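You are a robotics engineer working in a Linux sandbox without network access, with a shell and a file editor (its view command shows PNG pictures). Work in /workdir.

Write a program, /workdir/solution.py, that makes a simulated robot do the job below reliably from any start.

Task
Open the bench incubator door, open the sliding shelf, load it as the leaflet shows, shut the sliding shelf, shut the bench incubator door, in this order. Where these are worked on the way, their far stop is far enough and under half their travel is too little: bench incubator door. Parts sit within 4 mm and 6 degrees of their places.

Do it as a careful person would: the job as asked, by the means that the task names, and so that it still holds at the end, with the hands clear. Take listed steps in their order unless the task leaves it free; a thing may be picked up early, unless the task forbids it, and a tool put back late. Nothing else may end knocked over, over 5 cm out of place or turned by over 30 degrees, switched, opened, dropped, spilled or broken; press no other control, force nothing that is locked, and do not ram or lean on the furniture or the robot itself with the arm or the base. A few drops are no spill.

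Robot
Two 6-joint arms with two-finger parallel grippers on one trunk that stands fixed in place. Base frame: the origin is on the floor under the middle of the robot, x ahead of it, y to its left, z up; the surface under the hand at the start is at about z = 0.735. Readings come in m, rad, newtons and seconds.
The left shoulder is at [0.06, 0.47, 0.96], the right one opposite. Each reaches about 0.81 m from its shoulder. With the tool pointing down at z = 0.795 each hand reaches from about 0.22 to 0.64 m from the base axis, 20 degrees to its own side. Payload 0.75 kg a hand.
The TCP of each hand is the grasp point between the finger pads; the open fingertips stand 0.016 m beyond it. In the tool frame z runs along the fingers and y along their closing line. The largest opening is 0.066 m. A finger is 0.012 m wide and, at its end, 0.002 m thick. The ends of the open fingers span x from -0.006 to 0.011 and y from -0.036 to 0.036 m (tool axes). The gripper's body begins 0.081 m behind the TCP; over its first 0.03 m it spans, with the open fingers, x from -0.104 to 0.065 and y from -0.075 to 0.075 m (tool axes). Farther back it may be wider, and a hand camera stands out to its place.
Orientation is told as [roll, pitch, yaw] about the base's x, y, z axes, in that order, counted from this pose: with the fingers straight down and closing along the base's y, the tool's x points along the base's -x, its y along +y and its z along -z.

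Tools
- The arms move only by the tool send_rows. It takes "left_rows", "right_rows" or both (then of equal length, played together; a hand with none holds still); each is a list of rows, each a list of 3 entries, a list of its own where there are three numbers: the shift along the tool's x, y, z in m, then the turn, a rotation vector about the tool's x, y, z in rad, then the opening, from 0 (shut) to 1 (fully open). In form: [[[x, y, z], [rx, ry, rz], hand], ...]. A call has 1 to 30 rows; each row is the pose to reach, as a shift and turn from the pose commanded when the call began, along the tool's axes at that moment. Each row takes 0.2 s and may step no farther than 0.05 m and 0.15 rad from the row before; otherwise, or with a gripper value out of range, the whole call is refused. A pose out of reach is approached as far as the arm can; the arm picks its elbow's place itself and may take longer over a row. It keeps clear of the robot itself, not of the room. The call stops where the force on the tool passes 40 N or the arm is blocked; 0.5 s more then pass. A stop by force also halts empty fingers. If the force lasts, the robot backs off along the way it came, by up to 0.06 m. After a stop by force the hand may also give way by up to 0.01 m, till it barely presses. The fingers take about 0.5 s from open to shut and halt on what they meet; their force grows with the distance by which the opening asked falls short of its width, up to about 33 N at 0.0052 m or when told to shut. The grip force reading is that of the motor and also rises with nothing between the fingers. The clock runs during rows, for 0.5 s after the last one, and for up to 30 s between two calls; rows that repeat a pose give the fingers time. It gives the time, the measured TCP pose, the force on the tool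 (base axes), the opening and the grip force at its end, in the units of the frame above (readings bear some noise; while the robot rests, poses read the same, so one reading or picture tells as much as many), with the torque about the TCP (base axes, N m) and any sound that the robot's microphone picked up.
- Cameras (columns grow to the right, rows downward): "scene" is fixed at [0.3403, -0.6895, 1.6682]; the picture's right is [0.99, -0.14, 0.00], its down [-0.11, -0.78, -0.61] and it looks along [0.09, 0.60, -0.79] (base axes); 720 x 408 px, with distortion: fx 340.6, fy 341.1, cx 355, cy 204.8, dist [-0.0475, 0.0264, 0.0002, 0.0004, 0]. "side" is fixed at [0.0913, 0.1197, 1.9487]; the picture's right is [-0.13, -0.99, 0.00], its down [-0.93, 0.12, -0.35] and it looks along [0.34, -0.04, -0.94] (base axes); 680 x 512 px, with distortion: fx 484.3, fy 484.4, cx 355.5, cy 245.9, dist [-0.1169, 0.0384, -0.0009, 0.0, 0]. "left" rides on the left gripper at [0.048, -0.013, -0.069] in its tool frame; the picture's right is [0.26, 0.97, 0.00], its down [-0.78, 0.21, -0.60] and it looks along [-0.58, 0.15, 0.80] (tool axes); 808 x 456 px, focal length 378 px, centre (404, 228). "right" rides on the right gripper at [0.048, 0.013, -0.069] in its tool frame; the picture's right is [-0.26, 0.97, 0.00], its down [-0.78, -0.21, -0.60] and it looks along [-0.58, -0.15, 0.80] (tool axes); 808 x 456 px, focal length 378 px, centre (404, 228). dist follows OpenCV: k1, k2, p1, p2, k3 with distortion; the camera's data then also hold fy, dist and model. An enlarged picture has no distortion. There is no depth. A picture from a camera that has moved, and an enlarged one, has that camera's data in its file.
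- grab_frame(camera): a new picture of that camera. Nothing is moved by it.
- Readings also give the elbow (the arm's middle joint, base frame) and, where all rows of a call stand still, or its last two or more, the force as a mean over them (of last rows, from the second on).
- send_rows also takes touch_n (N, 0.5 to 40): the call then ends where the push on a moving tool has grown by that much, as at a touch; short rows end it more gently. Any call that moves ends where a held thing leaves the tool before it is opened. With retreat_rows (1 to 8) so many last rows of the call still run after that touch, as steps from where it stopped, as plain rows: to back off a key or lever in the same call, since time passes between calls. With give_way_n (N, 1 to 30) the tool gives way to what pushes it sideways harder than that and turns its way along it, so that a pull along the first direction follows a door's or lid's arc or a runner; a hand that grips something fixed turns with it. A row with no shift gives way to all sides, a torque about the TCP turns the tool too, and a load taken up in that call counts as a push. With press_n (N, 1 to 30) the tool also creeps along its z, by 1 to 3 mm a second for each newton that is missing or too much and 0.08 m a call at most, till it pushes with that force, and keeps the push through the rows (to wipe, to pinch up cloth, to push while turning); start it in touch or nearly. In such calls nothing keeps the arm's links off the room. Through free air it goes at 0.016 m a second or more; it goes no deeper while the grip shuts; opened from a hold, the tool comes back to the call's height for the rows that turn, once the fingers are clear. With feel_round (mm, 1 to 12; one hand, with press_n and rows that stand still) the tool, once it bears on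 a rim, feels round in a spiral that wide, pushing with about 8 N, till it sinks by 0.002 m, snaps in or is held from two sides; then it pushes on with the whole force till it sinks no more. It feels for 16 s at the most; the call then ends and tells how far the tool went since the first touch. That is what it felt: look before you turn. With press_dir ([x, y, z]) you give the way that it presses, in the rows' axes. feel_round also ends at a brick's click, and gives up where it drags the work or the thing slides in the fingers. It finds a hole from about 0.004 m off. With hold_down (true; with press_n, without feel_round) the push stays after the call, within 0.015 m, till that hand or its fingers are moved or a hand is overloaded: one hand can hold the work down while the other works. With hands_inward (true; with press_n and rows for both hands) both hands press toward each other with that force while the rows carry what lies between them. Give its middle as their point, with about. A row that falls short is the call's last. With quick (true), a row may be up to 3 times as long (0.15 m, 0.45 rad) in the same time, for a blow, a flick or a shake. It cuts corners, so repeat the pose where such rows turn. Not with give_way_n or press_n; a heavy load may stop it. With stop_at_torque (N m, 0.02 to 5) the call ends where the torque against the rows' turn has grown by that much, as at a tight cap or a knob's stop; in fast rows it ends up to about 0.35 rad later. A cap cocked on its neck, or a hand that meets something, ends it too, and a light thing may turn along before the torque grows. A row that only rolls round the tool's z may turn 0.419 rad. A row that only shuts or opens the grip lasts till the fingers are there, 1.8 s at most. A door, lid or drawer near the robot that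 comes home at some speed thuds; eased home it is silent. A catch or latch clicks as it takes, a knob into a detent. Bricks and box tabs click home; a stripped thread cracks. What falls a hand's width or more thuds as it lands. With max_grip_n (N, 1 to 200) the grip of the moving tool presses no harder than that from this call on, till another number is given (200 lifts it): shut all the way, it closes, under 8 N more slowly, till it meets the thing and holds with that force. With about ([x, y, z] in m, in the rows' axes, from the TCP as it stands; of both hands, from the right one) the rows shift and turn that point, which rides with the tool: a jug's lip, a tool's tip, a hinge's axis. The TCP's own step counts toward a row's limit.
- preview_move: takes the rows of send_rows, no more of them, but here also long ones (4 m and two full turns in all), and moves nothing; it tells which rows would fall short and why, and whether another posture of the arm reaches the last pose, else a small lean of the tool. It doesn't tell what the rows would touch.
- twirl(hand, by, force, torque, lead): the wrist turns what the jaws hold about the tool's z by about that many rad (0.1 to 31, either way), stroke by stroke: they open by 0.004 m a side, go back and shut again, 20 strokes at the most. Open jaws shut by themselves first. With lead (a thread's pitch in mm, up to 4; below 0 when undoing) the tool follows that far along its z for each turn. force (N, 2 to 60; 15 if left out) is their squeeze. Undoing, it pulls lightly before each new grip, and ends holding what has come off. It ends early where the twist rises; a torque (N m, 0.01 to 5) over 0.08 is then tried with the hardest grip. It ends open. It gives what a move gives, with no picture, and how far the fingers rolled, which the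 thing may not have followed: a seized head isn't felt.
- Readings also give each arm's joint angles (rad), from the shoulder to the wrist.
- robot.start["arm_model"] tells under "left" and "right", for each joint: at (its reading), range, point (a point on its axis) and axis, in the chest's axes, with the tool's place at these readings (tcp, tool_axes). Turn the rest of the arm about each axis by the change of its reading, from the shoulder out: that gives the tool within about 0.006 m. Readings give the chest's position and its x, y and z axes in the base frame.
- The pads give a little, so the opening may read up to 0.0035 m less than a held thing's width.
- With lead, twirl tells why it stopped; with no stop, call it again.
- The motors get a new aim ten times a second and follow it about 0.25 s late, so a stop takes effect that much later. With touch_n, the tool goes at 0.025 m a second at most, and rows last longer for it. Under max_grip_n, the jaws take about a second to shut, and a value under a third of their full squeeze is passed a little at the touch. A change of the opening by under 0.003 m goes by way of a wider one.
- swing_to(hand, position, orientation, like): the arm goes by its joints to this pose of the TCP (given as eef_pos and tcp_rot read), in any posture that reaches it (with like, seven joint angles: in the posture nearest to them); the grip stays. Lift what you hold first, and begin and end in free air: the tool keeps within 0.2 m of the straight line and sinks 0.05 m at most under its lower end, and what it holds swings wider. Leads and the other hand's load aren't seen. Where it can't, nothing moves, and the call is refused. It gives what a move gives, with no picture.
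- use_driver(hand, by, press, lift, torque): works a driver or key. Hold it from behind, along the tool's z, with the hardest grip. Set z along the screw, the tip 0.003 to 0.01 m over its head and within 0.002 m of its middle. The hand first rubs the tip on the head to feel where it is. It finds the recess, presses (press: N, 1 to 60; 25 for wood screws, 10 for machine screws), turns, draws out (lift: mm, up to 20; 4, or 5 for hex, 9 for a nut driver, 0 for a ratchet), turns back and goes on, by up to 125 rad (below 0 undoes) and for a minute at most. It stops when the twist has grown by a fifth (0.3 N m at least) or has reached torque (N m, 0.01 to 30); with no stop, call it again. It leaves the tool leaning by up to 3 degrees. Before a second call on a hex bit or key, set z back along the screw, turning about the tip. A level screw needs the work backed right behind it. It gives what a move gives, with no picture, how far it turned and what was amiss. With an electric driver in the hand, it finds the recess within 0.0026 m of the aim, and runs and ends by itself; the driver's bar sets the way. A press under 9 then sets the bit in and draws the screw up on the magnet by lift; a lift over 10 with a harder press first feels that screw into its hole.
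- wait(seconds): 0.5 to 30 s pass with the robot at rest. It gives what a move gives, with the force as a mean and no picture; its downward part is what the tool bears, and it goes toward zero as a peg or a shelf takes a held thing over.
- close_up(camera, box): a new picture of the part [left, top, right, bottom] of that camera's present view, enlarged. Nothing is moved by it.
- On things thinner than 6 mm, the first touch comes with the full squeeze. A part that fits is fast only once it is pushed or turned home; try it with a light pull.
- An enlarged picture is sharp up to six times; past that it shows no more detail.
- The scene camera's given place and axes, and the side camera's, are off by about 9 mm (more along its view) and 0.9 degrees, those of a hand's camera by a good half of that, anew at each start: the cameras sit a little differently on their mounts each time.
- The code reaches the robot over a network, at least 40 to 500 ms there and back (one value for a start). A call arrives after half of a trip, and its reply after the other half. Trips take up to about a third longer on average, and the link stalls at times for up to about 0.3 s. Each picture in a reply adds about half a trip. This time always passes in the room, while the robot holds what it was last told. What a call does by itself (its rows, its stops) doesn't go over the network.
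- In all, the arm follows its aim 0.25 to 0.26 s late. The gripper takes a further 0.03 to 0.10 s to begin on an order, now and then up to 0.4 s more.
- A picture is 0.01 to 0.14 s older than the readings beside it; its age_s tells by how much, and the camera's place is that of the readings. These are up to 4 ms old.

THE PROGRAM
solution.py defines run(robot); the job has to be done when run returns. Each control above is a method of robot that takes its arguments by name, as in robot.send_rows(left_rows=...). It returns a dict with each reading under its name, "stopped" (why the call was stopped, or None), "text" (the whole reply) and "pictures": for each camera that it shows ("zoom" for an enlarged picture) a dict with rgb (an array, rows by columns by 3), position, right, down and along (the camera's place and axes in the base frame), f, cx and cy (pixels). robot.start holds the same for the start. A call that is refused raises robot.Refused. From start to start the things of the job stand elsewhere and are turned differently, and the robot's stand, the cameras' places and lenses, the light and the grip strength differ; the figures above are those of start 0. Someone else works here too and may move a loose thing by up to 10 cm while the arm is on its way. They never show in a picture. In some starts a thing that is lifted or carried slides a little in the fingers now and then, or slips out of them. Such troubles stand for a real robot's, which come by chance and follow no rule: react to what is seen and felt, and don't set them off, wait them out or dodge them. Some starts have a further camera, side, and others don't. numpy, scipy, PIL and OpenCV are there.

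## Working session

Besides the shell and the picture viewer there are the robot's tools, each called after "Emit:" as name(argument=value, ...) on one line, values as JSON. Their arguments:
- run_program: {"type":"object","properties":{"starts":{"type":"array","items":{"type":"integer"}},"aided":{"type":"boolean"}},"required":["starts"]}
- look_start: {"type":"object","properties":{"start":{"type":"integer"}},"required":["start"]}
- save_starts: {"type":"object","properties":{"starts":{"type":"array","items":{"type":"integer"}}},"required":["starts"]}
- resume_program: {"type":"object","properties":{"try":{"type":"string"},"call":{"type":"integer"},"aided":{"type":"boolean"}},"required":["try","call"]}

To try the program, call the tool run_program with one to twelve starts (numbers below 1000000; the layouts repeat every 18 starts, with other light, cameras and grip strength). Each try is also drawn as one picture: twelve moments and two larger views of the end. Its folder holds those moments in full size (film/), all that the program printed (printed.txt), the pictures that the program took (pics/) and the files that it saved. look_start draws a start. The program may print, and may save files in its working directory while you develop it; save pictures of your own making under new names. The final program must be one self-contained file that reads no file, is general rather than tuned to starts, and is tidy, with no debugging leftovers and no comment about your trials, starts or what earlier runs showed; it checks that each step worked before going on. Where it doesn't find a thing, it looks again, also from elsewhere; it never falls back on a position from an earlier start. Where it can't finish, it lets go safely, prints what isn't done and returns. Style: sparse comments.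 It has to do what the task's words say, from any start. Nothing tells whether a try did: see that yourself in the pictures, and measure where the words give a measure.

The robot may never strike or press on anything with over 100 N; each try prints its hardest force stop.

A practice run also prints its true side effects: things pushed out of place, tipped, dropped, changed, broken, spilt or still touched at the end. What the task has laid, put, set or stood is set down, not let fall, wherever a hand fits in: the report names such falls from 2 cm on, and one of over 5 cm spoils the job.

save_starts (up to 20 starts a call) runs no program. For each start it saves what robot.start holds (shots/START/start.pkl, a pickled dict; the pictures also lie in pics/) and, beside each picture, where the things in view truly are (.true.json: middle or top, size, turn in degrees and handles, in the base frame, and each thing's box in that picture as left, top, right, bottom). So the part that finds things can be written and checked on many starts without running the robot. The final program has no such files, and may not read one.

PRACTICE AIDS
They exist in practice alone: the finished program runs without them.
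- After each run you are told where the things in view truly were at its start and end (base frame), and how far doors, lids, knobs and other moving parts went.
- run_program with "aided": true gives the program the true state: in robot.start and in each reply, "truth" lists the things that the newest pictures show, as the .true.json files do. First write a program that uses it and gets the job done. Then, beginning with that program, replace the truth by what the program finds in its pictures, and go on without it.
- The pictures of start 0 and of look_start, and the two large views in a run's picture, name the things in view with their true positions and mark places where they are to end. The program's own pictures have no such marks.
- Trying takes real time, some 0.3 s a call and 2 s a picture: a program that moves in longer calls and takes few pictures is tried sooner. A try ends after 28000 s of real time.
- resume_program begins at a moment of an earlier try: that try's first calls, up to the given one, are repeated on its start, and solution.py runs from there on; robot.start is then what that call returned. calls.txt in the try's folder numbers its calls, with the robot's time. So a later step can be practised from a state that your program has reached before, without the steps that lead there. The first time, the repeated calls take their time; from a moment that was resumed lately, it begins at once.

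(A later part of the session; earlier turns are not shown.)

```bash
cd /workdir; cat exp/e10.py; cat mk.sh; cat src/a_arm.py
```

```text
def experiment(job, steps):
    if not os.getcwd().endswith('start4'):
        return [(n, (lambda: None) if 'pan' in n else s) for n, s in steps]
    h, b = job.left, job.bench; pan = job.loose(PAN)[0]
    F = lambda: np.array(h.link.readings['left_wrist_force'])
    def tip(x, y, z, yaw=np.pi / 2):
        T = min((pan.frame @ flat(x / 1e3, y / 1e3, z / 1e3, yaw + k) @ pose(DOWN) @ flat(-PAD, 0, -TIP) for k in (0, np.pi)), key=lambda T: -T[0, 0] - T[1, 0])
        return T
    def at(): return carry(inverse(pan.frame) @ h.tool, [PAD, 0, TIP]) * 1e3
    def see():
        old = pan.frame; b.refit(pan, [next(h.views(pan.points, pan))], 0.02); dbg('MOVED', (inverse(old) @ pan.frame)[:3, 3] * 1e3, np.degrees(yaw_of(inverse(old) @ pan.frame)), [t for t in _S['truth'] if 'pan' in t['name']])
    h.find_again(pan); h.opening = 0
    h.travel(tip(0, 0, 40)); h.look()
    for z in (26, 22, 18, 14):
        h.line(tip(0, 0, z), 0.003); dbg('probe', z, at(), F())
    h.look()
    h.line(tip(10, 8, 16), 0.003); dbg('drag', at(), F()); h.look()
    h.line(tip(10, 8, 45)); see()
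    h.travel(tip(56, 0, 40)); h.reach(tip(56, 0, 21.5), 0.001); dbg('hook', at(), F()); h.line(tip(73, 0, 21.5), 0.003); dbg('hook', at(), F()); h.look()
    h.line(tip(73, 0, 45)); see()
    h.opening = 0.016
    h.travel(tip(64, 0, 40)); h.line(tip(64, 0, 16), 0.003); dbg('pinch', at(), F()); h.grip(0); dbg('pinch', h.gap, at(), F()); h.look()
    h.line(tip(64, 0, 32), 0.003); dbg('pinch', h.gap, at(), F()); h.look(); dbg([t for t in _S['truth'] if 'pan' in t['name']])
    h.line(tip(64, 0, 20), 0.003); h.grip(0.016); h.line(tip(64, 0, 45)); see()
#!/bin/bash
# mk.sh [extra.py | 'python line' ...] : builds the development solution
cd /workdir; cat src/*.py > solution.py
for f in "$@"; do if [ -f "$f" ]; then cat "$f" >> solution.py; else echo "$f" >> solution.py; fi; done
python3 -m py_compile solution.py && rm -rf __pycache__
"""Load a bench incubator as its leaflet shows, with two soft arms and their hand cameras."""
import copy
import itertools

import cv2
import numpy as np
from scipy import ndimage, sparse
from scipy.sparse.csgraph import dijkstra
from scipy.spatial.transform import Rotation

DOWN = np.diag([-1.0, 1.0, -1.0])
SPAN = 0.066
TIP = 0.0164
PAD = 0.0033
WRIST = np.array([0, 0, 0, 1, 1, 1])


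class GiveUp(Exception):
    """The job cannot go on."""


class Retry(Exception):
    """A step went wrong in a way that a fresh attempt can mend."""


# ---------------------------------------------------------------- geometry

def turn(vector):
    return cv2.Rodrigues(np.asarray(vector, float).reshape(3, 1))[0]


def rotvec(matrix):
    return Rotation.from_matrix(matrix).as_rotvec()


def about(axis, angles):
    angles = np.asarray(angles, float)
    i, j = (axis + 1) % 3, (axis + 2) % 3
    out = np.zeros(angles.shape + (3, 3))
    out[..., axis, axis] = 1
    out[..., i, i] = out[..., j, j] = np.cos(angles)
    out[..., j, i] = np.sin(angles)
    out[..., i, j] = -np.sin(angles)
    return out


def pose(rotation, place=(0, 0, 0)):
    out = np.zeros(np.shape(rotation)[:-2] + (4, 4))
    out[..., :3, :3], out[..., :3, 3], out[..., 3, 3] = rotation, place, 1
    return out


def flat(x=0.0, y=0.0, z=0.0, yaw=0.0):
    return pose(about(2, yaw), (x, y, z))


def twist(six):
    return pose(turn(six[3:]), six[:3])


def inverse(frame):
    return np.linalg.inv(frame)


def carry(frame, points):
    return np.asarray(points, float) @ frame[:3, :3].T + frame[:3, 3]


def yaw_of(frame):
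    return np.arctan2(frame[1, 0], frame[0, 0])


def wrap(angle, period=2 * np.pi):
    return (angle + period / 2) % period - period / 2


def norm(vectors):
    return np.linalg.norm(vectors, axis=-1)


def unit(vectors):
    return vectors / (norm(vectors)[..., None] + 1e-12)


def between(first, last, count):
    spin = rotvec(last[:3, :3] @ first[:3, :3].T)
    return np.array([pose(turn(spin * t) @ first[:3, :3], first[:3, 3] * (1 - t) + last[:3, 3] * t)
                     for t in np.linspace(0, 1, count)])


# ---------------------------------------------------------------- arms

class Link:
    """The robot together with its latest readings."""

    def __init__(self, robot):
        self.robot = robot
        self.readings = robot.start

    def call(self, name, **arguments):
        reply = getattr(self.robot, name)(**arguments)
        if "time_s" in reply:
            self.readings = reply
        return reply


class Arm:
    """One arm, steered in true joint angles: the readings plus the calibrated offsets."""

    def __init__(self, link, name):
        self.link, self.name = link, name
        self.side = 1 if name == "left" else -1
        start = link.robot.start
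        model = start["arm_model"][name]
        points = np.array(model["point"])
        upper = points[3] - points[1]
        self.shoulder = points[1] + start["chest position"]
        self.upper, self.fore = norm(upper), norm(points[5] - points[3])
        self.hand = norm(model["tcp"] - points[5])
        self.crook = np.arccos(upper[2] / self.upper) - model["at"][1]
        self.limits = np.array(model["range"])[[0, 1, 3, 4, 5, 6]] + [0.17, -0.17]
        self.offsets = np.zeros(6)
        self.mount = self.given_mount = inverse(self.read_pose()) @ given_camera(start["pictures"][name])
        self.ordered = self.shot = None
        self.opening = SPAN
        self.heading = np.zeros(6)
        self.trim = np.zeros(6)
        self.aimed = self.q

    def frames(self, q):
        """Tool pose, a point on each joint's axis, and the axes."""
        q = np.asarray(q, float)
        waist = about(2, q[..., 0])
        fore = waist @ about(1, q[..., 1] + q[..., 2])
        rolled = fore @ about(2, q[..., 3])
        tool = rolled @ about(1, q[..., 4]) @ about(2, q[..., 5])
        elbow = self.shoulder + self.upper * (waist @ about(1, q[..., 1] + self.crook))[..., 2]
        wrist = elbow + self.fore * fore[..., 2]
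        shoulder = np.broadcast_to(self.shoulder, elbow.shape)
        points = np.stack([shoulder, shoulder, elbow, wrist, wrist, wrist], -2)
        axes = np.stack([waist[..., 2], waist[..., 1], waist[..., 1],
                         fore[..., 2], rolled[..., 1], tool[..., 2]], -2)
        return pose(tool, wrist + self.hand * tool[..., 2]), points, axes

    def forward(self, q):
        return self.frames(q)[0]

    def angles(self, tool):
        tool = np.asarray(tool)
        reach = tool[..., :3, 3] - self.hand * tool[..., :3, 2] - self.shoulder
        cosine = (norm(reach) ** 2 - self.upper ** 2 - self.fore ** 2) / (2 * self.upper * self.fore)
        bend = np.arccos(np.clip(cosine, -1, 1))
        waist = np.arctan2(reach[..., 1], reach[..., 0])
        lean = (np.arctan2(norm(reach[..., :2]), reach[..., 2])
                - np.arctan2(self.fore * np.sin(bend), self.upper + self.fore * np.cos(bend)))
        rest = np.swapaxes(about(2, waist) @ about(1, lean + bend), -1, -2) @ tool[..., :3, :3]
        return np.stack([waist, lean - self.crook, bend + self.crook,
                         np.arctan2(rest[..., 1, 2], rest[..., 0, 2]),
                         np.arccos(np.clip(rest[..., 2, 2], -1, 1)),
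                         np.arctan2(rest[..., 2, 1], -rest[..., 2, 0])], -1)

    def allows(self, q, slack=0.0):
        inside = (q > self.limits[:, 0] - slack) & (q < self.limits[:, 1] + slack)
        return inside.all(-1) & (q[..., 2] - self.crook > 0.36 - slack) & (q[..., 4] > 0.3 - slack)

    def read_pose(self):
        readings = self.link.readings
        rotation = Rotation.from_euler("xyz", readings[self.name + "_tcp_rot"]).as_matrix() @ DOWN
        return pose(rotation, readings[self.name + "_eef_pos"])

    @property
    def q(self):
        return self.angles(self.read_pose()) + self.offsets

    @property
    def tool(self):
        return self.forward(self.q)

    @property
    def gap(self):
        return self.link.readings[self.name + "_opening"]

    def order_for(self, q, heading):
        """The pose to command so that sag and friction leave the joints at q."""
        tool, points, axes = self.frames(q)
        weights = ((2, 7.8, (points[1] + points[2]) / 2), (3, 8.8, (points[2] + points[3]) / 2),
                   (5, 8.8, carry(tool, [-0.01, 0, -0.11])))
        torque = np.zeros(6)
        for joints, weight, place in weights:
            torque[:joints] += (axes * np.cross(place - points, [0, 0, -weight])).sum(1)[:joints]
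        sag = torque * [0, 0.003, 0.0022, 0.011, 0, 0]
        friction = np.abs(torque) * [0, 0.0016, 0, 0, 0, 0] + [0.0037, 0.008, 0.009, 0.0027, 0.004, 0.0035]
        return self.forward(q - self.offsets - sag + friction * heading + self.trim)

    def resync(self):
        """Make the commanded pose known again, where the arm stands."""
        self.heading, self.trim, self.aimed = np.zeros(6), np.zeros(6), self.q
        order = self.order_for(self.q, self.heading)
        angles = Rotation.from_matrix(order[:3, :3] @ DOWN).as_euler("xyz")
        self.link.call("swing_to", hand=self.name, position=order[:3, 3].tolist(), orientation=angles.tolist())
        self.ordered = order

    def play(self, path, **options):
        """Send one row for each set of joint angles."""
        if self.ordered is None:
            self.resync()
        orders, last = [self.ordered], self.aimed
        for q in path:
            self.heading = np.clip(self.heading + (q - last) / 0.0005, -1, 1)
            order, last = self.order_for(q, self.heading), q
            step = inverse(orders[-1]) @ order
            count = int(max(norm(step[:3, 3]) / 0.048, norm(rotvec(step[:3, :3])) / 0.145))
            orders.extend(between(orders[-1], order, count + 2)[1:])
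        self.aimed = last
        for first in range(1, len(orders), 30):
            self.send(orders[first:first + 30], **options)

    def send(self, orders, **options):
        steps = inverse(self.ordered) @ np.array(orders)
        rows = [[step[:3, 3].tolist(), rotvec(step[:3, :3]).tolist(), self.opening / SPAN] for step in steps]
        reply = self.link.call("send_rows", **{self.name + "_rows": rows}, **options)
        self.ordered = None if reply["stopped"] else orders[-1]
        if reply["stopped"]:
            self.aimed = self.q
            raise Retry(f"the {self.name} arm was stopped: {reply['stopped']}")

    def follow(self, corners, pace=0.035, **options):
        """Go through joint angles, easing in and out; pace is the longest step of a row."""
        corners = np.vstack([self.aimed, corners])
        steps = np.diff(corners, axis=0)
        sizes = np.maximum(norm(steps * [0.5, 0.4, 0.3, 0.2, 0.2, 0]), 0.27 * np.abs(steps[:, 0] - steps[:, 5]))
        along = np.r_[0, np.cumsum(sizes + 1e-9)]
        for count in itertools.count(2):
            row = np.arange(count)
            speeds = np.minimum(pace, np.minimum(0.008 * (row + 1) ** 1.3, 0.0012 * (count - row) ** 2))
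            if speeds.sum() >= along[-1]:
                break
        marks = np.cumsum(speeds) / speeds.sum() * along[-1]
        self.play(np.stack([np.interp(marks, along, joint) for joint in corners.T], 1), **options)

    def line(self, goal, pace=0.02, **options):
        self.follow(self.angles(between(self.forward(self.aimed), goal, 9)[1:]), pace, **options)

    def relax(self):
        """Order the pose that the arm has, so that it stops pushing."""
        self.aimed, self.heading = self.q, np.zeros(6)
        self.play([self.aimed])

    def aim(self, goal, point):
        """Trim the wrist so that the shoulder alone takes a point of the hand to its place at goal.

        The heavy joints stick and slip, so they rest; a fading shake frees the light ones of friction.
        """
        self.aimed, self.heading = self.q, np.zeros(6)
        for done in range(5):
            q = self.q
            for _ in range(2):
                tool, points, axes = self.frames(q)
                here = carry(tool, point)
                effect = np.c_[np.cross(axes, here - points), 0.05 * axes[:, 2]].T * [0, 1, 0, 1, 1, 1]
                error = np.r_[carry(goal, point) - here, 0.05 * rotvec(goal[:3, :3] @ tool[:3, :3].T)[2]]
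                q = q + np.linalg.solve(effect.T @ effect + 1e-4 * np.eye(6), effect.T @ error)
            change = np.clip((q - self.q) * WRIST, -0.05, 0.05)
            dbg('      aim', effect @ change * 1e3, (q - self.q) * 1e3)  # DEV
            if done and norm(effect @ change) < 0.0003 + 0.0001 * done:
                break
            self.trim += self.aimed - self.q
            self.aimed = self.q + change
            self.send([self.order_for(self.aimed + WRIST * shake / 1000, self.heading)
                       for shake in (13, -13, 10, -10, 7, -6, 4, 0)])

    def dip(self, height):
        """Lower the hand to a height by the shoulder alone."""
        tool = self.forward(self.aimed)
        self.follow(self.aimed + np.eye(6)[1] * (tool[2, 3] - height) / norm((tool[:3, 3] - self.shoulder)[:2]), 0.003)

    def grip(self, opening, **options):
        if self.ordered is None:
            self.resync()
        self.opening = float(np.clip(opening, 0, SPAN))
        self.send([self.ordered], **options)

    def look(self):
        self.shot = Shot(self, self.link.call("grab_frame", camera=self.name)["pictures"][self.name])
        return self.shot


def given_camera(picture):
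    axes = np.stack([picture["right"], picture["down"], picture["along"]], 1)
    return pose(Rotation.from_matrix(axes).as_matrix(), picture["position"])
```

```bash
cd /workdir; cat src/b_solid.py src/c_vision.py src/d_calib.py
```

```text
# ---------------------------------------------------------------- solids

CORNERS = np.array(list(itertools.product((-1, 1), repeat=3)), float)[:, ::-1]


def block(x, y, z, frame=np.eye(4)):
    """The eight corners of a box, from its limits in mm."""
    limits = np.array([x, y, z]) / 1000
    return carry(frame, limits.mean(1) + CORNERS * np.ptp(limits, axis=1) / 2)[None]


def loft(*sections):
    """Solids between rectangles (z, x from, x to, y from, y to) in mm."""
    rings = [[(x, y, z) for y in (y0, y1) for x in (x0, x1)] for z, x0, x1, y0, y1 in sections]
    return np.array([a + b for a, b in zip(rings, rings[1:])]) / 1000


def join(*solids):
    return np.concatenate([np.zeros((0, 8, 3)), *solids])


FINGER = loft((16.4, -1.7, 8.5, 0, 2), (-52, -23, 30, 0, 25), (-75, -17, 24, 0, 25))
PALM = join(loft((-75, -20, 19, -75, 75), (-97.5, -27, 19, -75, 75)),
            loft((-97, -38, 14, -15, 15), (-133, -42, 18, -18, 18)),
            loft((-92, -106, -80, -21, 21), (-137, -106, -30, -21, 21)),
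            loft((-68, 44, 62, -25, -3), (-91, 19, 65, -26, 0)))
WRIST_LINK = join(block((-15, 14), (-27, 27), (-12, 62)), block((-36, 12), (-17, 17), (10, 67)))
FOREARM = loft((15, -18, 18, -24, 24), (-70, -22, 22, -27, 27), (-330, -40, 40, -40, 40))


def fingers(gap):
    one = FINGER + [0, gap / 2, 0]
    return join(one, one * [1, -1, 1])


def arm_solids(arm, q, gap, load=join()):
    """The solids of hand, load and forearm for each row of q."""
    tool, points, axes = arm.frames(q)
    groups = [(tool, join(fingers(gap), PALM * [1, arm.side, 1], load))]
    for along, solid in ((axes[:, 5], WRIST_LINK), (axes[:, 3], FOREARM)):
        groups.append((pose(np.stack([np.cross(axes[:, 4], along), axes[:, 4], along], -1), points[:, 5]), solid))
    return np.concatenate([solids @ np.swapaxes(frames[:, None, :3, :3], -1, -2) + frames[:, None, None, :3, 3]
                           for frames, solids in groups], 1)


def box_axes(boxes):
    edges = boxes[:, [1, 2, 4]] - boxes[:, :1]
    return boxes.mean(1), unit(edges), norm(edges) / 2


def clearance(solids, boxes, enough=0.02):
    """For each group of convex solids, its separation from the nearest box (below zero: overlap)."""
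    result = np.full(len(solids), enough)
    low, high = solids.min(2), solids.max(2)
    close = np.ones(solids.shape[:2] + (len(boxes),), bool)
    for axis in range(3):
        close &= low[..., axis, None] < boxes[..., axis].max(1) + enough
        close &= high[..., axis, None] > boxes[..., axis].min(1) - enough
    middles, axes, halves = box_axes(boxes)
    pairs = np.argwhere(close)
    for first in range(0, len(pairs), 3000):
        group, part, box = pairs[first:first + 3000].T
        local = (solids[group, part] - middles[box, None]) @ np.swapaxes(axes[box], 1, 2)
        square = (np.maximum(local.min(1), -local.max(1)) - halves[box]).max(1)
        near = square < enough
        local, half = local[near], halves[box[near]]
        edges = local[:, [1, 2, 4, 5, 6, 7]] - local[:, [0, 0, 0, 1, 2, 3]]
        faces = np.cross(edges[:, [0, 0, 0, 1, 1]], edges[:, [1, 2, 5, 2, 5]])
        ways = unit(np.concatenate([faces, np.cross(edges[:, :, None], np.eye(3)).reshape(-1, 18, 3) + 1e-8], 1))
        spans = local @ np.swapaxes(ways, 1, 2)
        apart = np.maximum(spans.min(1), -spans.max(1)) - (np.abs(ways) @ half[:, :, None])[..., 0]
        np.minimum.at(result, group[near], np.maximum(square[near], apart.max(1, initial=-1)))
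    return result


def hidden(eye, points, boxes):
    """Which points have a box between them and the eye."""
    middles, axes, halves = box_axes(boxes)
    start = np.einsum("bij,bj->bi", axes, eye - middles)[:, None]
    rays = (points - eye) @ np.swapaxes(axes, 1, 2) + 1e-12
    reach = np.abs((halves[:, None] - 0.0003) / rays)
    enter, leave = (-start / rays - reach).max(2), (-start / rays + reach).min(2)
    return ((enter < leave) & (enter > 0) & (enter < 1)).any(0)


# ---------------------------------------------------------------- pictures

class Shot:
    """A picture of a hand camera with the place it was taken from."""

    def __init__(self, arm, picture):
        self.arm, self.rgb, self.gap = arm, picture["rgb"], arm.gap
        self.focal, self.centre = picture["f"], np.array([picture["cx"], picture["cy"]]) - 0.5
        self.given = given_camera(picture)
        self.given_mount = inverse(arm.read_pose()) @ self.given
        self.locate()

    def stand(self, tool):
        self.tool, self.camera = tool, tool @ self.arm.mount
        self.eye = self.camera[:3, 3]
        return self

    def locate(self):
        self.read = self.arm.angles(self.given @ inverse(self.arm.given_mount))
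        self.stand(self.arm.forward(self.read + self.arm.offsets))
        self.free = np.zeros(self.rgb.shape[:2], np.uint8)
        self.free[3:-3, 3:-3] = 1
        for finger in fingers(self.gap)[::2]:
            hull = cv2.convexHull(self.project(carry(self.tool, finger)).astype(np.int32))
            cv2.fillConvexPoly(self.free, hull, 0)
            cv2.polylines(self.free, [hull], True, 0, 9)

    def project(self, points):
        local = (points - self.eye) @ self.camera[:3, :3]
        return local[..., :2] / np.maximum(local[..., 2:], 0.002) * self.focal + self.centre

    def rays(self, pixels):
        return unit(np.c_[(pixels - self.centre) / self.focal, np.ones(len(pixels))])

    def on_level(self, pixels, height):
        rays = self.rays(pixels) @ self.camera[:3, :3].T
        return self.eye + rays * (height - self.eye[2]) / np.minimum(rays[:, 2:], -0.01)

    def shows(self, points, blockers=join()):
        pixels = np.clip(self.project(points), 0, np.array(self.free.shape[::-1]) - 1).astype(int)
        seen = self.free[pixels[:, 1], pixels[:, 0]] > 0
        seen[seen] = ~hidden(self.eye, points[seen], blockers)
        return seen

    def colours(self, pixels):
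        pixels = pixels.astype(np.float32)
        return cv2.remap(self.rgb, pixels[..., 0], pixels[..., 1], cv2.INTER_LINEAR,
                         borderMode=cv2.BORDER_REPLICATE).astype(np.float32)


def edge(first, last, one, other, rim=True, radius=0.0, step=3.0):
    """Samples along an edge (mm): point, tangent, both faces' normals, (silhouette only, rounding), tint."""
    first, last = np.array(first, float), np.array(last, float)
    count = max(1, round(norm(last - first) / step))
    points = first + (last - first) * (np.arange(count)[:, None] + 0.5) / count
    return np.array([[point / 1000, unit(last - first), one, other, (rim, radius / 1000, 0), (0, 0, 0)]
                     for point in points])


def tinted(tint, *edges):
    """Edges whose inside differs from their outside in this direction of colour."""
    edges = np.concatenate(edges)
    edges[:, 5] = tint
    return edges


def prism(corners, low, high, radius=0.0, step=3.0, lid=False):
    """Edges of an upright prism. Only its silhouette counts, and with lid its whole top outline."""
    corners = np.array(corners, float)
    sides = unit(np.roll(corners, -1, 0) - corners)
    normals = np.c_[sides[:, 1], -sides[:, 0], np.zeros(len(corners))]
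    mitres = (normals + np.roll(normals, 1, 0))[:, :2]
    corners = corners - 2 * radius * mitres / norm(mitres)[:, None] ** 2
    low, high, parts = low + radius, high - radius, []
    for a, b, normal, before in zip(corners, np.roll(corners, -1, 0), normals, np.roll(normals, 1, 0)):
        parts.append(edge([*a, high], [*b, high], (0, 0, 1), normal, not lid, radius, step))
        if high > low:
            parts.append(edge([*a, low], [*b, low], (0, 0, -1), normal, True, radius, step))
            parts.append(edge([*a, low], [*a, high], normal, before, True, radius, step))
    return np.concatenate(parts)


def outline(corners, height, step=3.0):
    return prism(corners, height, height, step=step, lid=True)


def rectangle(length, width, x=0.0, y=0.0):
    return np.array([(-1, -1), (1, -1), (1, 1), (-1, 1)]) * [length / 2, width / 2] + [x, y]


def circle(radius, x=0.0, y=0.0, count=36):
    angles = np.arange(count) * 2 * np.pi / count
    return np.c_[np.cos(angles), np.sin(angles)] * radius / np.cos(np.pi / count) + [x, y]


def moved(frame, edges):
    out = edges.copy()
    out[:, :4] = edges[:, :4] @ frame[:3, :3].T
    out[:, 0] += frame[:3, 3]
    return out


def trace(edges, shots, basis, reach, blockers):
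    """Contrast across each visible edge sample, and how the sample moves as the basis frame is twisted."""
    steps = np.arange(-reach - 1, reach + 2)
    profiles, effects = [np.zeros((0, 2 * reach + 1))], [np.zeros((0, 6))]
    for shot in shots:
        facing = (edges[:, 2:4] * (shot.eye - edges[:, :1])).sum(2) > 0
        seen = edges[np.where(edges[:, 4, 0] > 0, facing[:, 0] != facing[:, 1], facing.any(1))]
        seen = seen[shot.shows(seen[:, 0], blockers)]
        sight = unit(seen[:, 0] - shot.eye)
        across = np.cross(seen[:, 1], sight)
        seen, across = seen[norm(across) > 0.3], unit(across[norm(across) > 0.3])
        if not len(seen):
            continue
        across *= np.where((across * (seen[:, 2] + seen[:, 3])).sum(1, keepdims=True) < 0, -1, 1)
        points = seen[:, 0] + across * seen[:, 4, 1:2]
        pixels = shot.project(points)
        along = unit(shot.project(points + 1e-4 * seen[:, 1]) - pixels)
        normal = along[:, ::-1] * [1, -1]
        scale = ((shot.project(points + 1e-4 * across) - pixels) * normal).sum(1, keepdims=True) / 1e-4
        line = pixels[:, None] + (normal * np.sign(scale))[:, None] * steps[:, None]
        strip = sum(shot.colours(line + along[:, None] * aside) for aside in (-2, -1, 0, 1, 2)) / 5
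        change = strip[:, :-2] - strip[:, 2:]
        profiles.append(np.where(seen[:, 5:].any(2), (change * seen[:, 5:]).sum(2).clip(0), norm(change)))
        effects.append(np.abs(scale) * np.c_[across @ basis[:3, :3],
                                             np.cross(points - basis[:3, 3], across) @ basis[:3, :3]])
    return np.concatenate(profiles), np.concatenate(effects)


def nearest_peaks(profiles, expected, width):
    """For each profile, the place of the clearest peak near the expected one, and its weight."""
    before, here, after = profiles[:, :-2], profiles[:, 1:-1], profiles[:, 2:]
    places = np.arange(here.shape[1]) - here.shape[1] // 2 + (after - before) / np.maximum(
        2 * (2 * here - before - after), 1e-6)
    weights = ((here >= before) & (here > after)) * here ** 2 / (here ** 2 + 12 ** 2)
    weights = weights / (1 + ((places - expected[:, None]) / width) ** 2) ** 2
    best = (np.arange(len(here)), weights.argmax(1))
    return np.where(weights[best] > 0, places[best], 0), weights[best]


class Fit:
    """The pose near a guess at which a model's edges match the pictures.

    spread gives how far off the guess may be (three shifts, three turns) in the axes of basis.
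    """

    def __init__(self, edges, guess, shots, spread, blockers=join(), basis=None):
        self.frame, self.basis = guess, guess if basis is None else basis
        self.spread, self.change = np.array(spread, float) + 1e-7, np.zeros(6)
        profiles, effects = trace(moved(guess, edges), shots, self.basis, 36, blockers)
        self.count, self.support = len(effects), 0.0
        if self.count < 12:
            return
        self.shift(self.search(profiles, effects))
        for widths in ((2.5, 2, 1.5), (1.5, 1.2, 1.2)):
            profiles, effects = trace(moved(self.frame, edges), shots, self.basis, 5, blockers)
            step, prior = np.zeros(6), np.diag(9 / self.spread ** 2)
            for width in widths:
                places, weights = nearest_peaks(profiles, effects @ step, width)
                self.firmness = effects.T * weights @ effects
                self.pull = effects.T * weights @ places
                step = np.linalg.solve(self.firmness + prior, self.pull - prior @ self.change)
            self.pull -= self.firmness @ step
            self.shift(step)
        self.count, mean = len(weights), weights.sum() / (len(weights) + 5)
        sides = np.c_[effects[:, :2], -effects[:, :2]].argmax(1)
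        by_side = (np.bincount(sides, weights, 4) + 5 * mean) / (np.bincount(sides, minlength=4) + 5)
        self.support = np.sqrt(mean * min(mean, 2 * by_side.min()))

    def shift(self, step):
        after = self.basis @ twist(step)
        self.frame, self.basis = after @ inverse(self.basis) @ self.frame, after
        self.change += step

    def search(self, profiles, effects):
        random = np.random.default_rng(0)
        some = random.permutation(len(effects))[:350]
        profiles, effects = profiles[some], effects[some].astype(np.float32)
        crests = (profiles >= ndimage.maximum_filter1d(profiles, 3)) * profiles / (profiles + 30) * (profiles > 8)
        places = np.arange(crests.shape[1])
        best = np.zeros((1, 6))
        for size, width, count in ((1, 2.5, 3000), (0.25, 1.6, 1500), (0.08, 1.0, 800)):
            smooth = np.max([np.roll(crests, k, 1) * np.exp(-(k / width) ** 2 / 2) for k in range(-6, 7)], 0)
            smooth[:, [0, -1]] = 0.15
            trials = best[np.arange(count) % len(best)] + random.uniform(-size, size, (count, 6)) * self.spread
            trials = np.vstack([best, trials]).astype(np.float32)
            index = np.clip(trials @ effects.T + (len(places) / 2), 0, places[-1]).astype(np.int32)
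            scores = smooth[np.arange(len(effects)), index].mean(1)
            scores *= 1 - 0.03 * ((trials / self.spread) ** 2).mean(1)
            best = trials[np.argsort(-scores)[:12]]
        return best[0].astype(float)


# ---------------------------------------------------------------- calibration

FINGER_EDGES = (((0, 0, 15.55), (7, 0.1, 15.8)), ((-2.3, 0.17, 13), (-15.7, 3.8, -25)),
                ((9.02, 2.6, 13), (14.01, 13.63, -12)))
FAULTS = [0.02, 0.015, 0.015, 0.05, 0.05, 0.05, 0.008, 0.008, 0.008, 0.012, 0.012, 0.012]


def features(shot):
    grey = cv2.cvtColor(shot.rgb, cv2.COLOR_RGB2GRAY)
    dark = cv2.morphologyEx((grey < 60).astype(np.uint8), cv2.MORPH_OPEN, np.ones((15, 15)))
    sift = cv2.SIFT_create(700, contrastThreshold=0.02, enable_precise_upscale=True)
    keys, codes = sift.detectAndCompute(grey, 1 - cv2.dilate(dark, np.ones((19, 19))))
    small = [i for i, key in enumerate(keys) if key.size < 14]
    if len(small) < 2:
        return np.zeros((2, 3)), np.zeros((2, 128))
    return shot.rays(np.array([keys[i].pt for i in small])), unit(np.sqrt(codes[small]))


def matches(shots):
    """Pairs of rays that look at the same spot: both pictures' numbers, then both rays."""
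    found, rows = [features(shot) for shot in shots], []
    for i, j in itertools.combinations(range(len(shots)), 2):
        likeness = found[i][1] @ found[j][1].T
        a, b = np.arange(len(likeness)), likeness.argmax(1)
        top, mutual = likeness[a, b], likeness.argmax(0)[b] == a
        likeness[a, b] = 0
        sure = mutual & (1 - top < 0.6 * (1 - likeness.max(1)))
        rows.append(np.c_[np.tile([i, j], (sure.sum(), 1)), found[i][0][sure], found[j][0][b[sure]]])
    rows = np.concatenate(rows)
    return rows[:, 0].astype(int), rows[:, 1].astype(int), rows[:, 2:5], rows[:, 5:]


def finger_fit(arm, shots):
    """How the fingers, the only sharp thing in the mean of an arm's pictures, lie before its camera."""
    mean = copy.copy(shots[0])
    mean.rgb = (sum(shot.rgb.astype(np.float32) for shot in shots) / len(shots)).astype(np.uint8)
    half = 500 * np.mean([shot.gap for shot in shots])
    mean.free = np.pad(np.ones_like(mean.free)[8:-8, 8:-8], 8)
    edges = np.concatenate([edge(*((np.array(line) + [0, half, 0]) * [1, side, 1]), (0, 0, -1), (0, 0, -1), False, 0, 1)
                            for line in FINGER_EDGES for side in (1, -1)])
    return Fit(edges, mean.tool, [mean], [0.003, 0.003, 0.005, 0.003, 0.003, 0.01], basis=mean.camera)


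class Calibration:
    """Finds joint offsets and camera mounts that make matched rays meet."""

    def __init__(self, arms, shots):
        self.arms, self.shots = arms, shots
        self.pairs = matches(shots)
        self.values = np.zeros(24 + 6 * len(shots))
        self.firmness = np.diag(np.r_[FAULTS * 2, np.tile([1.5e-4] * 3 + [5e-4] * 3, len(shots))] ** -2.0)
        self.pull = np.zeros(len(self.values))
        for arm in arms:
            mounts = np.mean([shot.given_mount for shot in self.of(arm)], 0)
            arm.given_mount = pose(Rotation.from_matrix(mounts[:3, :3]).as_matrix(), mounts[:3, 3])
        self.apply()
        self.solve((30, 20, 20, 12, 8, 5, 3, 2, 2, 1.5, 1, 1))
        for number, arm in enumerate(arms):
            fit, part = finger_fit(arm, self.of(arm)), slice(12 * number + 6, 12 * number + 12)
            dbg('fingers', arm.name, round(fit.support, 2), fit.change * 1e3)  # DEV
            if fit.support > 0.6:
                soften = np.linalg.inv(np.eye(6) + fit.firmness @ np.diag([1.5e-4] * 3 + [1e-3] * 3) ** 2)
                self.firmness[part, part] += soften @ fit.firmness
                self.pull[part] = soften @ (fit.firmness @ (self.values[part] - fit.change) - fit.pull)
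        self.solve((1.5, 1, 0.7, 0.7, 0.5, 0.5))

    def of(self, arm):
        return [shot for shot in self.shots if shot.arm is arm]

    def apply(self):
        for arm, faults in zip(self.arms, self.values[:24].reshape(2, 12)):
            arm.offsets, arm.mount = faults[:6].copy(), arm.given_mount @ twist(faults[6:])
        for shot in self.shots:
            shot.locate()

    def cameras(self, loose):
        """Each picture's camera pose, and how these follow from the unknowns."""
        count = len(self.shots)
        cameras, effect = np.zeros((count, 4, 4)), np.c_[np.zeros((6 * count, 24)), np.eye(6 * count) * loose]
        for k, (shot, own) in enumerate(zip(self.shots, self.values[24:].reshape(-1, 6))):
            _, points, axes = shot.arm.frames(shot.read + shot.arm.offsets)
            first = 12 * self.arms.index(shot.arm)
            effect[6 * k:6 * k + 6, first:first + 12] = np.c_[np.c_[np.cross(axes, shot.eye - points), axes].T,
                                                              np.kron(np.eye(2), shot.camera[:3, :3])]
            cameras[k] = pose(turn(own[3:]) @ shot.camera[:3, :3], shot.eye + own[:3])
        return cameras, effect

    def solve(self, widths):
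        i, j, first, second = self.pairs
        count, six = len(self.shots), np.arange(6)
        for width in widths:
            cameras, effect = self.cameras(width < 1.9)
            a = np.einsum("nij,nj->ni", cameras[i, :3, :3], first)
            b = np.einsum("nij,nj->ni", cameras[j, :3, :3], second)
            base, plane = cameras[j, :3, 3] - cameras[i, :3, 3], np.cross(a, b)
            turn_a, turn_b = np.cross(a, np.cross(b, base)), np.cross(b, np.cross(base, a))
            pixel = np.hypot(norm(turn_a), norm(turn_b)) / self.shots[0].focal + 1e-9
            misses = (plane * base).sum(1) / pixel
            ahead = (np.cross(base, b) * plane).sum(1) > 0.12 * norm(plane) ** 2
            weights = ahead / (1 + (misses / width) ** 2) ** 2
            weights /= (1 + np.bincount(i * count + j, weights)[i * count + j] / 30) * max(width, 0.6) ** 2
            slopes = sparse.csr_matrix(((np.c_[-plane, turn_a, plane, turn_b] / pixel[:, None]).ravel(),
                                        np.c_[6 * i[:, None] + six, 6 * j[:, None] + six].ravel(),
                                        12 * np.arange(len(i) + 1)), (len(i), 6 * count))
            firmness = effect.T @ (slopes.T @ slopes.multiply(weights[:, None])).toarray() @ effect + self.firmness
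            self.values += np.linalg.solve(firmness, self.pull - self.firmness @ self.values
                                           - effect.T @ (slopes.T @ (weights * misses)))
            self.apply()
        self.doubt = np.sqrt(np.diag(np.linalg.inv(firmness))[:24])
        self.agreement = np.mean(np.abs(misses) < 1)
```

```bash
cd /workdir; cat src/e_scene.py src/f_find.py
```

```text
# ---------------------------------------------------------------- what is on the bench

TABLE = 0.735
TRAY_HEIGHT = 0.024
LIGHT, PINK, ORANGE, YELLOW = np.array([(0.6, 0.6, 0.6), (1.4, -1, -0.4), (1, 0, -1), (0.5, 0.5, -1)])
BLUE = -ORANGE


class Nest:
    """Four corner guides on the shelf, in mm."""

    def __init__(self, x, y, length, width, arm, height, tint):
        self.frame, self.height = flat(x / 1000, y / 1000), height / 1000
        shape = np.array([(0, 0), (0, -arm), (2.3, -arm), (2.3, 2.3), (-arm, 2.3), (-arm, 0)]) + [length / 2, width / 2]
        corners = [(shape * [i, j] + [x, y], i * j) for i in (1, -1) for j in (1, -1)]
        self.edges = tinted(tint, *[prism(corner[::way], 0, height) for corner, way in corners])
        self.solid = join(*[block(*corner[[k, 3]].T, (0, height)) for corner, _ in corners for k in (1, 5)])


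NESTS = {"pan": Nest(64.2, -52.6, 53, 133, 16, 7.5, -LIGHT), "logger": Nest(74.5, 89, 33, 53, 10, 7, -LIGHT),
         "carrier": Nest(-17.7, 89, 131, 89, 16, 6, -LIGHT), "orange": Nest(-20, -12.7, 75.3, 53.3, 10, 60.5, ORANGE),
         "blue": Nest(-20, -99, 75.3, 53.3, 10, 60.5, BLUE)}
WELLS = [(42, 22.25), (42, -22.25), (-42, -22.25), (-42, 22.25)]

SHELF = join(block((-90, 92), (-138, 138), (-4, 0)), *[nest.solid for nest in NESTS.values()])
SHELF_HANDLE = block((-115, -91), (27, 35), (0, 37))
SHELF_EDGES = np.concatenate([nest.edges for nest in NESTS.values()])

FRONT = pose(np.array([[0, 0, -1], [-1, 0, 0], [0, 1, 0]]))
CABINET = join(block((0, 245), (-164, 164), (204, 239)), block((0, 245), (-164, 164), (0, 79)),
               block((0, 245), (146, 164), (0, 239)), block((0, 245), (-164, -146), (0, 239)),
               block((225, 245), (-164, 164), (0, 239)), block((-10, 4), (-177, -163), (65, 207)))
CABINET_EDGES = moved(FRONT, tinted(-LIGHT, outline(rectangle(52, 16.2, 65.1, 224.1), 0.4),
                                    outline(rectangle(52, 16.2, 123.4, 224.1), 0.4),
                                    outline(rectangle(322, 21.5, 0, 222), 0.4, 6)))
DOOR = block((-14, 1), (8.5, 335), (65, 206))
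DOOR_HANDLE = block((-53, -14), (303, 317), (100, 192))
DOOR_EDGES = tinted(LIGHT, outline(rectangle(14.6, 326.2, -6.8, 171.6), 206.6, 4))
PLATFORM = block((-200, 182), (-900, 900), (0, 838))
ROOM = join(block((-310, 500), (-900, 900), (-50, 0)), block((-600, 500), (640, 900), (0, 900)),
            block((10, 300), (195, 640), (0, 85)), block((70, 300), (195, 640), (0, 285)))


class Grasp:
    """A hold with the pads, 5 mm above their tips, at (x, 0, z) of a thing (mm)."""

    def __init__(self, width, x, z, pitch, flip=0, yaw=0.0, roll=0.0, cost=0.0):
        rotation = about(2, yaw) @ about(0, roll) @ about(1, pitch) @ about(2, flip * np.pi) @ DOWN
        self.tool = pose(rotation, (x / 1000, 0, z / 1000)) @ flat(-PAD, 0, 0.005 - TIP)
        self.width, self.cost = width / 1000, cost + 2 * pitch ** 2 + 2 * roll ** 2 + abs(x) / 20
        self.args = (width, x, round(z), pitch, flip, round(yaw, 1), roll)  # DEV


class Kind:
    """A sort of thing. Its mark is the patch by which it is spotted: colour, outline and place (mm)."""

    def __init__(self, name, colour, mark, mark_at, edges, solid, turns, grasps, sink=0.0):
        self.name, self.colour, self.mark, self.mark_at = name, colour, mark, np.array(mark_at) / 1000
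        self.edges, self.solid, self.grasps, self.sink = np.concatenate(edges), join(*solid), grasps, sink
        self.turns = flat(yaw=np.arange(turns) * 2 * np.pi / turns)
        self.round = turns > 2


def flask(name, hue, tint):
    cap = moved(pose(about(1, -np.pi / 2), (0, 0, 0.0147)), prism(circle(10.4, count=24), 43, 58.5, step=1.5))
    liquid = prism(rectangle(67.3, 44.1), 1.6, 6.4)
    grasps = [Grasp(50, x, z, pitch, flip, cost=z / 6 - 2)
              for x in (-10, 0, 8) for z in (14, 20) for pitch in LEANS for flip in (0, 1)]
    grasps += [Grasp(21, -51, 14.2, pitch, flip, roll=roll) for pitch in (0, -0.2, -0.35, -0.45, -0.55, -0.7, -0.9)
               for roll in (0.3, 0, -0.3, -0.45, -0.55, -0.65, -0.85) for flip in (0, 1)]
    return Kind(name + " flask", (hue, 0.6), rectangle(25.9, 39.8), (15, 0, 26.3),
                [tinted(tint, outline(rectangle(25.9, 39.8, 15), 26.3, 1.5), cap),
                 tinted(PINK, liquid[liquid[:, 0, 0] < -0.01])],
                [block((-36, 36), (-25, 25), (0, 26)), block((-59, -36), (-10.5, 10.5), (4, 25.5))], 1, grasps)


LEANS = (-0.75, -0.5, -0.25, 0, 0.25, 0.5, 0.75)
FLASKS = {"orange": flask("orange", 20, ORANGE), "blue": flask("blue", 216, BLUE)}
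LOGGER = Kind("logger", (50, 0.5), rectangle(49, 29), (0, 0, 17),
              [tinted(YELLOW, prism(rectangle(50, 30), 0, 20, 3.5, 1.5)),
               tinted(-YELLOW, outline(rectangle(38.2, 16.3, 0, 4.5), 20, 1.5))],
              [block((-25, 25), (-15, 15), (0, 20))], 2,
              [Grasp(width, 0, z, pitch, yaw=yaw, cost=z / 6 - 2) for width, yaw in ((30, 0), (50, np.pi / 2))
               for z in (12, 15) for pitch in LEANS + (-0.62, 0.62)])
PAN = Kind("pan", (None, 0.5), rectangle(123, 43), (0, 0, 21),
           [tinted(LIGHT, outline(rectangle(120.5, 41), 20.5))], [block((-65, 65), (-25, 25), (0, 24))], 2,
           [Grasp(50, 55, 14, 1.0, 1)] + [Grasp(50, x, 12, pitch) for x in (-30, 0, 30) for pitch in LEANS])
CARRIER = Kind("carrier", (None, -0.7), rectangle(128, 86), (0, 0, 4),
               [tinted(-LIGHT, outline(rectangle(128, 86), 4))],
               [block((-64, 64), (-43, 43), (0, 4)), block((-3, 3), (-19, 19), (0, 34))], 2,
               [Grasp(6, 0, 20, pitch, yaw=np.pi / 2) for pitch in LEANS])
DISH = Kind("dish", (351, 0.22), circle(16.9), (0, 0, 4.5),
            [tinted(PINK, outline(circle(16.9, count=60), 4.5)), tinted(LIGHT, prism(circle(19.25), 4.5, 12))],
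            [block((-19.3, 19.3), (-8, 8), (0, 12), flat(yaw=k * np.pi / 4)) for k in range(4)], 24,
            [Grasp(38.5, 0, 10 + 3 * abs(pitch), pitch) for pitch in (-0.45, -0.3, -0.15, 0, 0.15, 0.3, 0.45)], 0.005)
STOCK = {LOGGER: 1, PAN: 1, CARRIER: 1, DISH: 4, FLASKS["orange"]: 3, FLASKS["blue"]: 3}


# ---------------------------------------------------------------- finding things

CELL = 0.002
AREA = np.array([(0.18, -0.7), (0.76, 0.72)])


def likeness(shot, colour):
    """How much of a hue each pixel has, or without a hue how light it is; 1 is the expected contrast."""
    wanted, strength = colour
    rgb = cv2.blur(shot.rgb, (3, 3)).astype(np.float32) + 8
    some = rgb[::8, ::8][shot.free[::8, ::8] > 0]
    white = np.median(some / some.mean(1, keepdims=True), 0)
    hue, saturation, value = cv2.split(cv2.cvtColor(rgb / white, cv2.COLOR_RGB2HSV))
    if wanted is None:
        return np.log(value) / strength
    return np.exp(-(wrap(hue - wanted, 360) / 15) ** 2) * np.minimum(saturation / strength, 1) ** 2


def slopes(shots, colour, low, size, height, blockers):
    """A map, at one height, of how the likeness to a colour changes, averaged over the pictures."""
    total, views = np.zeros((2, *size), np.float32), np.full(size, 0.15, np.float32)
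    for shot in shots:
        first, last = (np.clip((shot.eye[:2] + reach - low) / CELL, 0, size).astype(int) for reach in (-0.3, 0.3))
        if min(last - first) < 8:
            continue
        window = np.s_[first[0]:last[0], first[1]:last[1]]
        points = np.dstack([*(np.mgrid[window] * CELL + low[:, None, None]), np.full(last - first, height)])
        coarse = points[2::4, 2::4]
        seen = shot.shows(coarse.reshape(-1, 3), blockers).reshape(coarse.shape[:2]).astype(np.float32)
        seen = cv2.resize(seen, points.shape[1::-1]) > 0.99
        weight = seen * unit(shot.eye - points)[..., 2] ** 2
        pixels = shot.project(points).astype(np.float32)
        level = cv2.remap(likeness(shot, colour), pixels[..., 0], pixels[..., 1], cv2.INTER_LINEAR)
        slope = np.array(np.gradient(cv2.GaussianBlur(level, (0, 0), 0.8)))
        total[(..., *window)] += weight * slope / (np.hypot(*slope) + 0.15)
        views[window] += weight
    return total / views


def spot(kind, shots, floor, blockers, area=AREA, most=3):
    """Fits of the likeliest things of a kind that stand at the height of floor."""
    size = ((area[1] - area[0]) / CELL).astype(int)
    field = slopes(shots, kind.colour, area[0], size, floor + kind.mark_at[2], blockers)
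    yaws, scores = np.arange(1 if kind.round else 30) * np.pi / 30, []
    for yaw in yaws:
        shape = np.zeros((91, 91), np.uint8)
        corners = kind.mark @ about(2, yaw)[:2, :2].T / (1000 * CELL) + 45
        cv2.fillPoly(shape, [np.round(corners[:, ::-1] * 16).astype(np.int32)], 255, cv2.LINE_AA, 4)
        pattern = np.array(np.gradient(shape.astype(np.float32)))
        pattern /= np.hypot(*pattern).sum()
        scores.append(sum(cv2.filter2D(field[k], -1, pattern[k], borderType=cv2.BORDER_CONSTANT) for k in (0, 1)))
    best, fits = np.max(scores, 0), []
    for _ in range(most):
        i, j = np.unravel_index(best.argmax(), size)
        if best[i, j] < 0.12:
            break
        place = flat(*(area[0] + CELL * np.array([i, j])), floor, yaws[np.argmax([score[i, j] for score in scores])])
        spread = [0.004, 0.004, 0.003, 0, 0, 0 if kind.round else 0.12]
        fit = max((Fit(kind.edges, place @ flat(yaw=yaw) @ flat(-kind.mark_at[0]), shots, spread, blockers)
                   for yaw in (0, np.pi)), key=lambda fit: fit.support)
        fit.score = best[i, j]
        fits.append(fit)
        cv2.circle(best, (int(j), int(i)), 15, 0, -1)
    return fits


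def find_cabinet(shots):
    """The incubator's frame, by way of its two red displays."""
    digits = [np.zeros((0, 3))]
    for shot in shots:
        red, green, blue = cv2.split(shot.rgb.astype(np.float32))
        lit = (red > 90) & (red > 2.5 * np.maximum(green, blue)) & (cv2.blur(green, (9, 9)) < 60)
        digits.append(shot.on_level(np.argwhere(lit)[:, ::-1], TABLE + 0.224))
    digits = np.concatenate(digits)[:, :2]
    digits = digits[((digits > AREA[0]) & (digits < AREA[1])).all(1)]
    if len(digits) < 30:
        return None
    some = digits[::1 + len(digits) // 500]
    crowd = (np.abs(some[:, None] - some) < [0.02, 0.065]).all(2)
    x, y = np.percentile(some[crowd[crowd.sum(1).argmax()]], [10, 90], axis=0).mean(0)
    fit = max((Fit(CABINET_EDGES, flat(x, y + 0.094 + shift, TABLE), shots, [0.015, 0.015, 0.003, 0, 0, 0.06])
               for shift in (-0.02, 0, 0.02)), key=lambda fit: fit.support)
    dbg('cabinet', len(digits), x, y + 0.094, fit.support, fit.count, fit.frame[:3, 3] * 1e3, np.degrees(yaw_of(fit.frame)))  # DEV
    return fit.frame if fit.support > 0.3 else None
```

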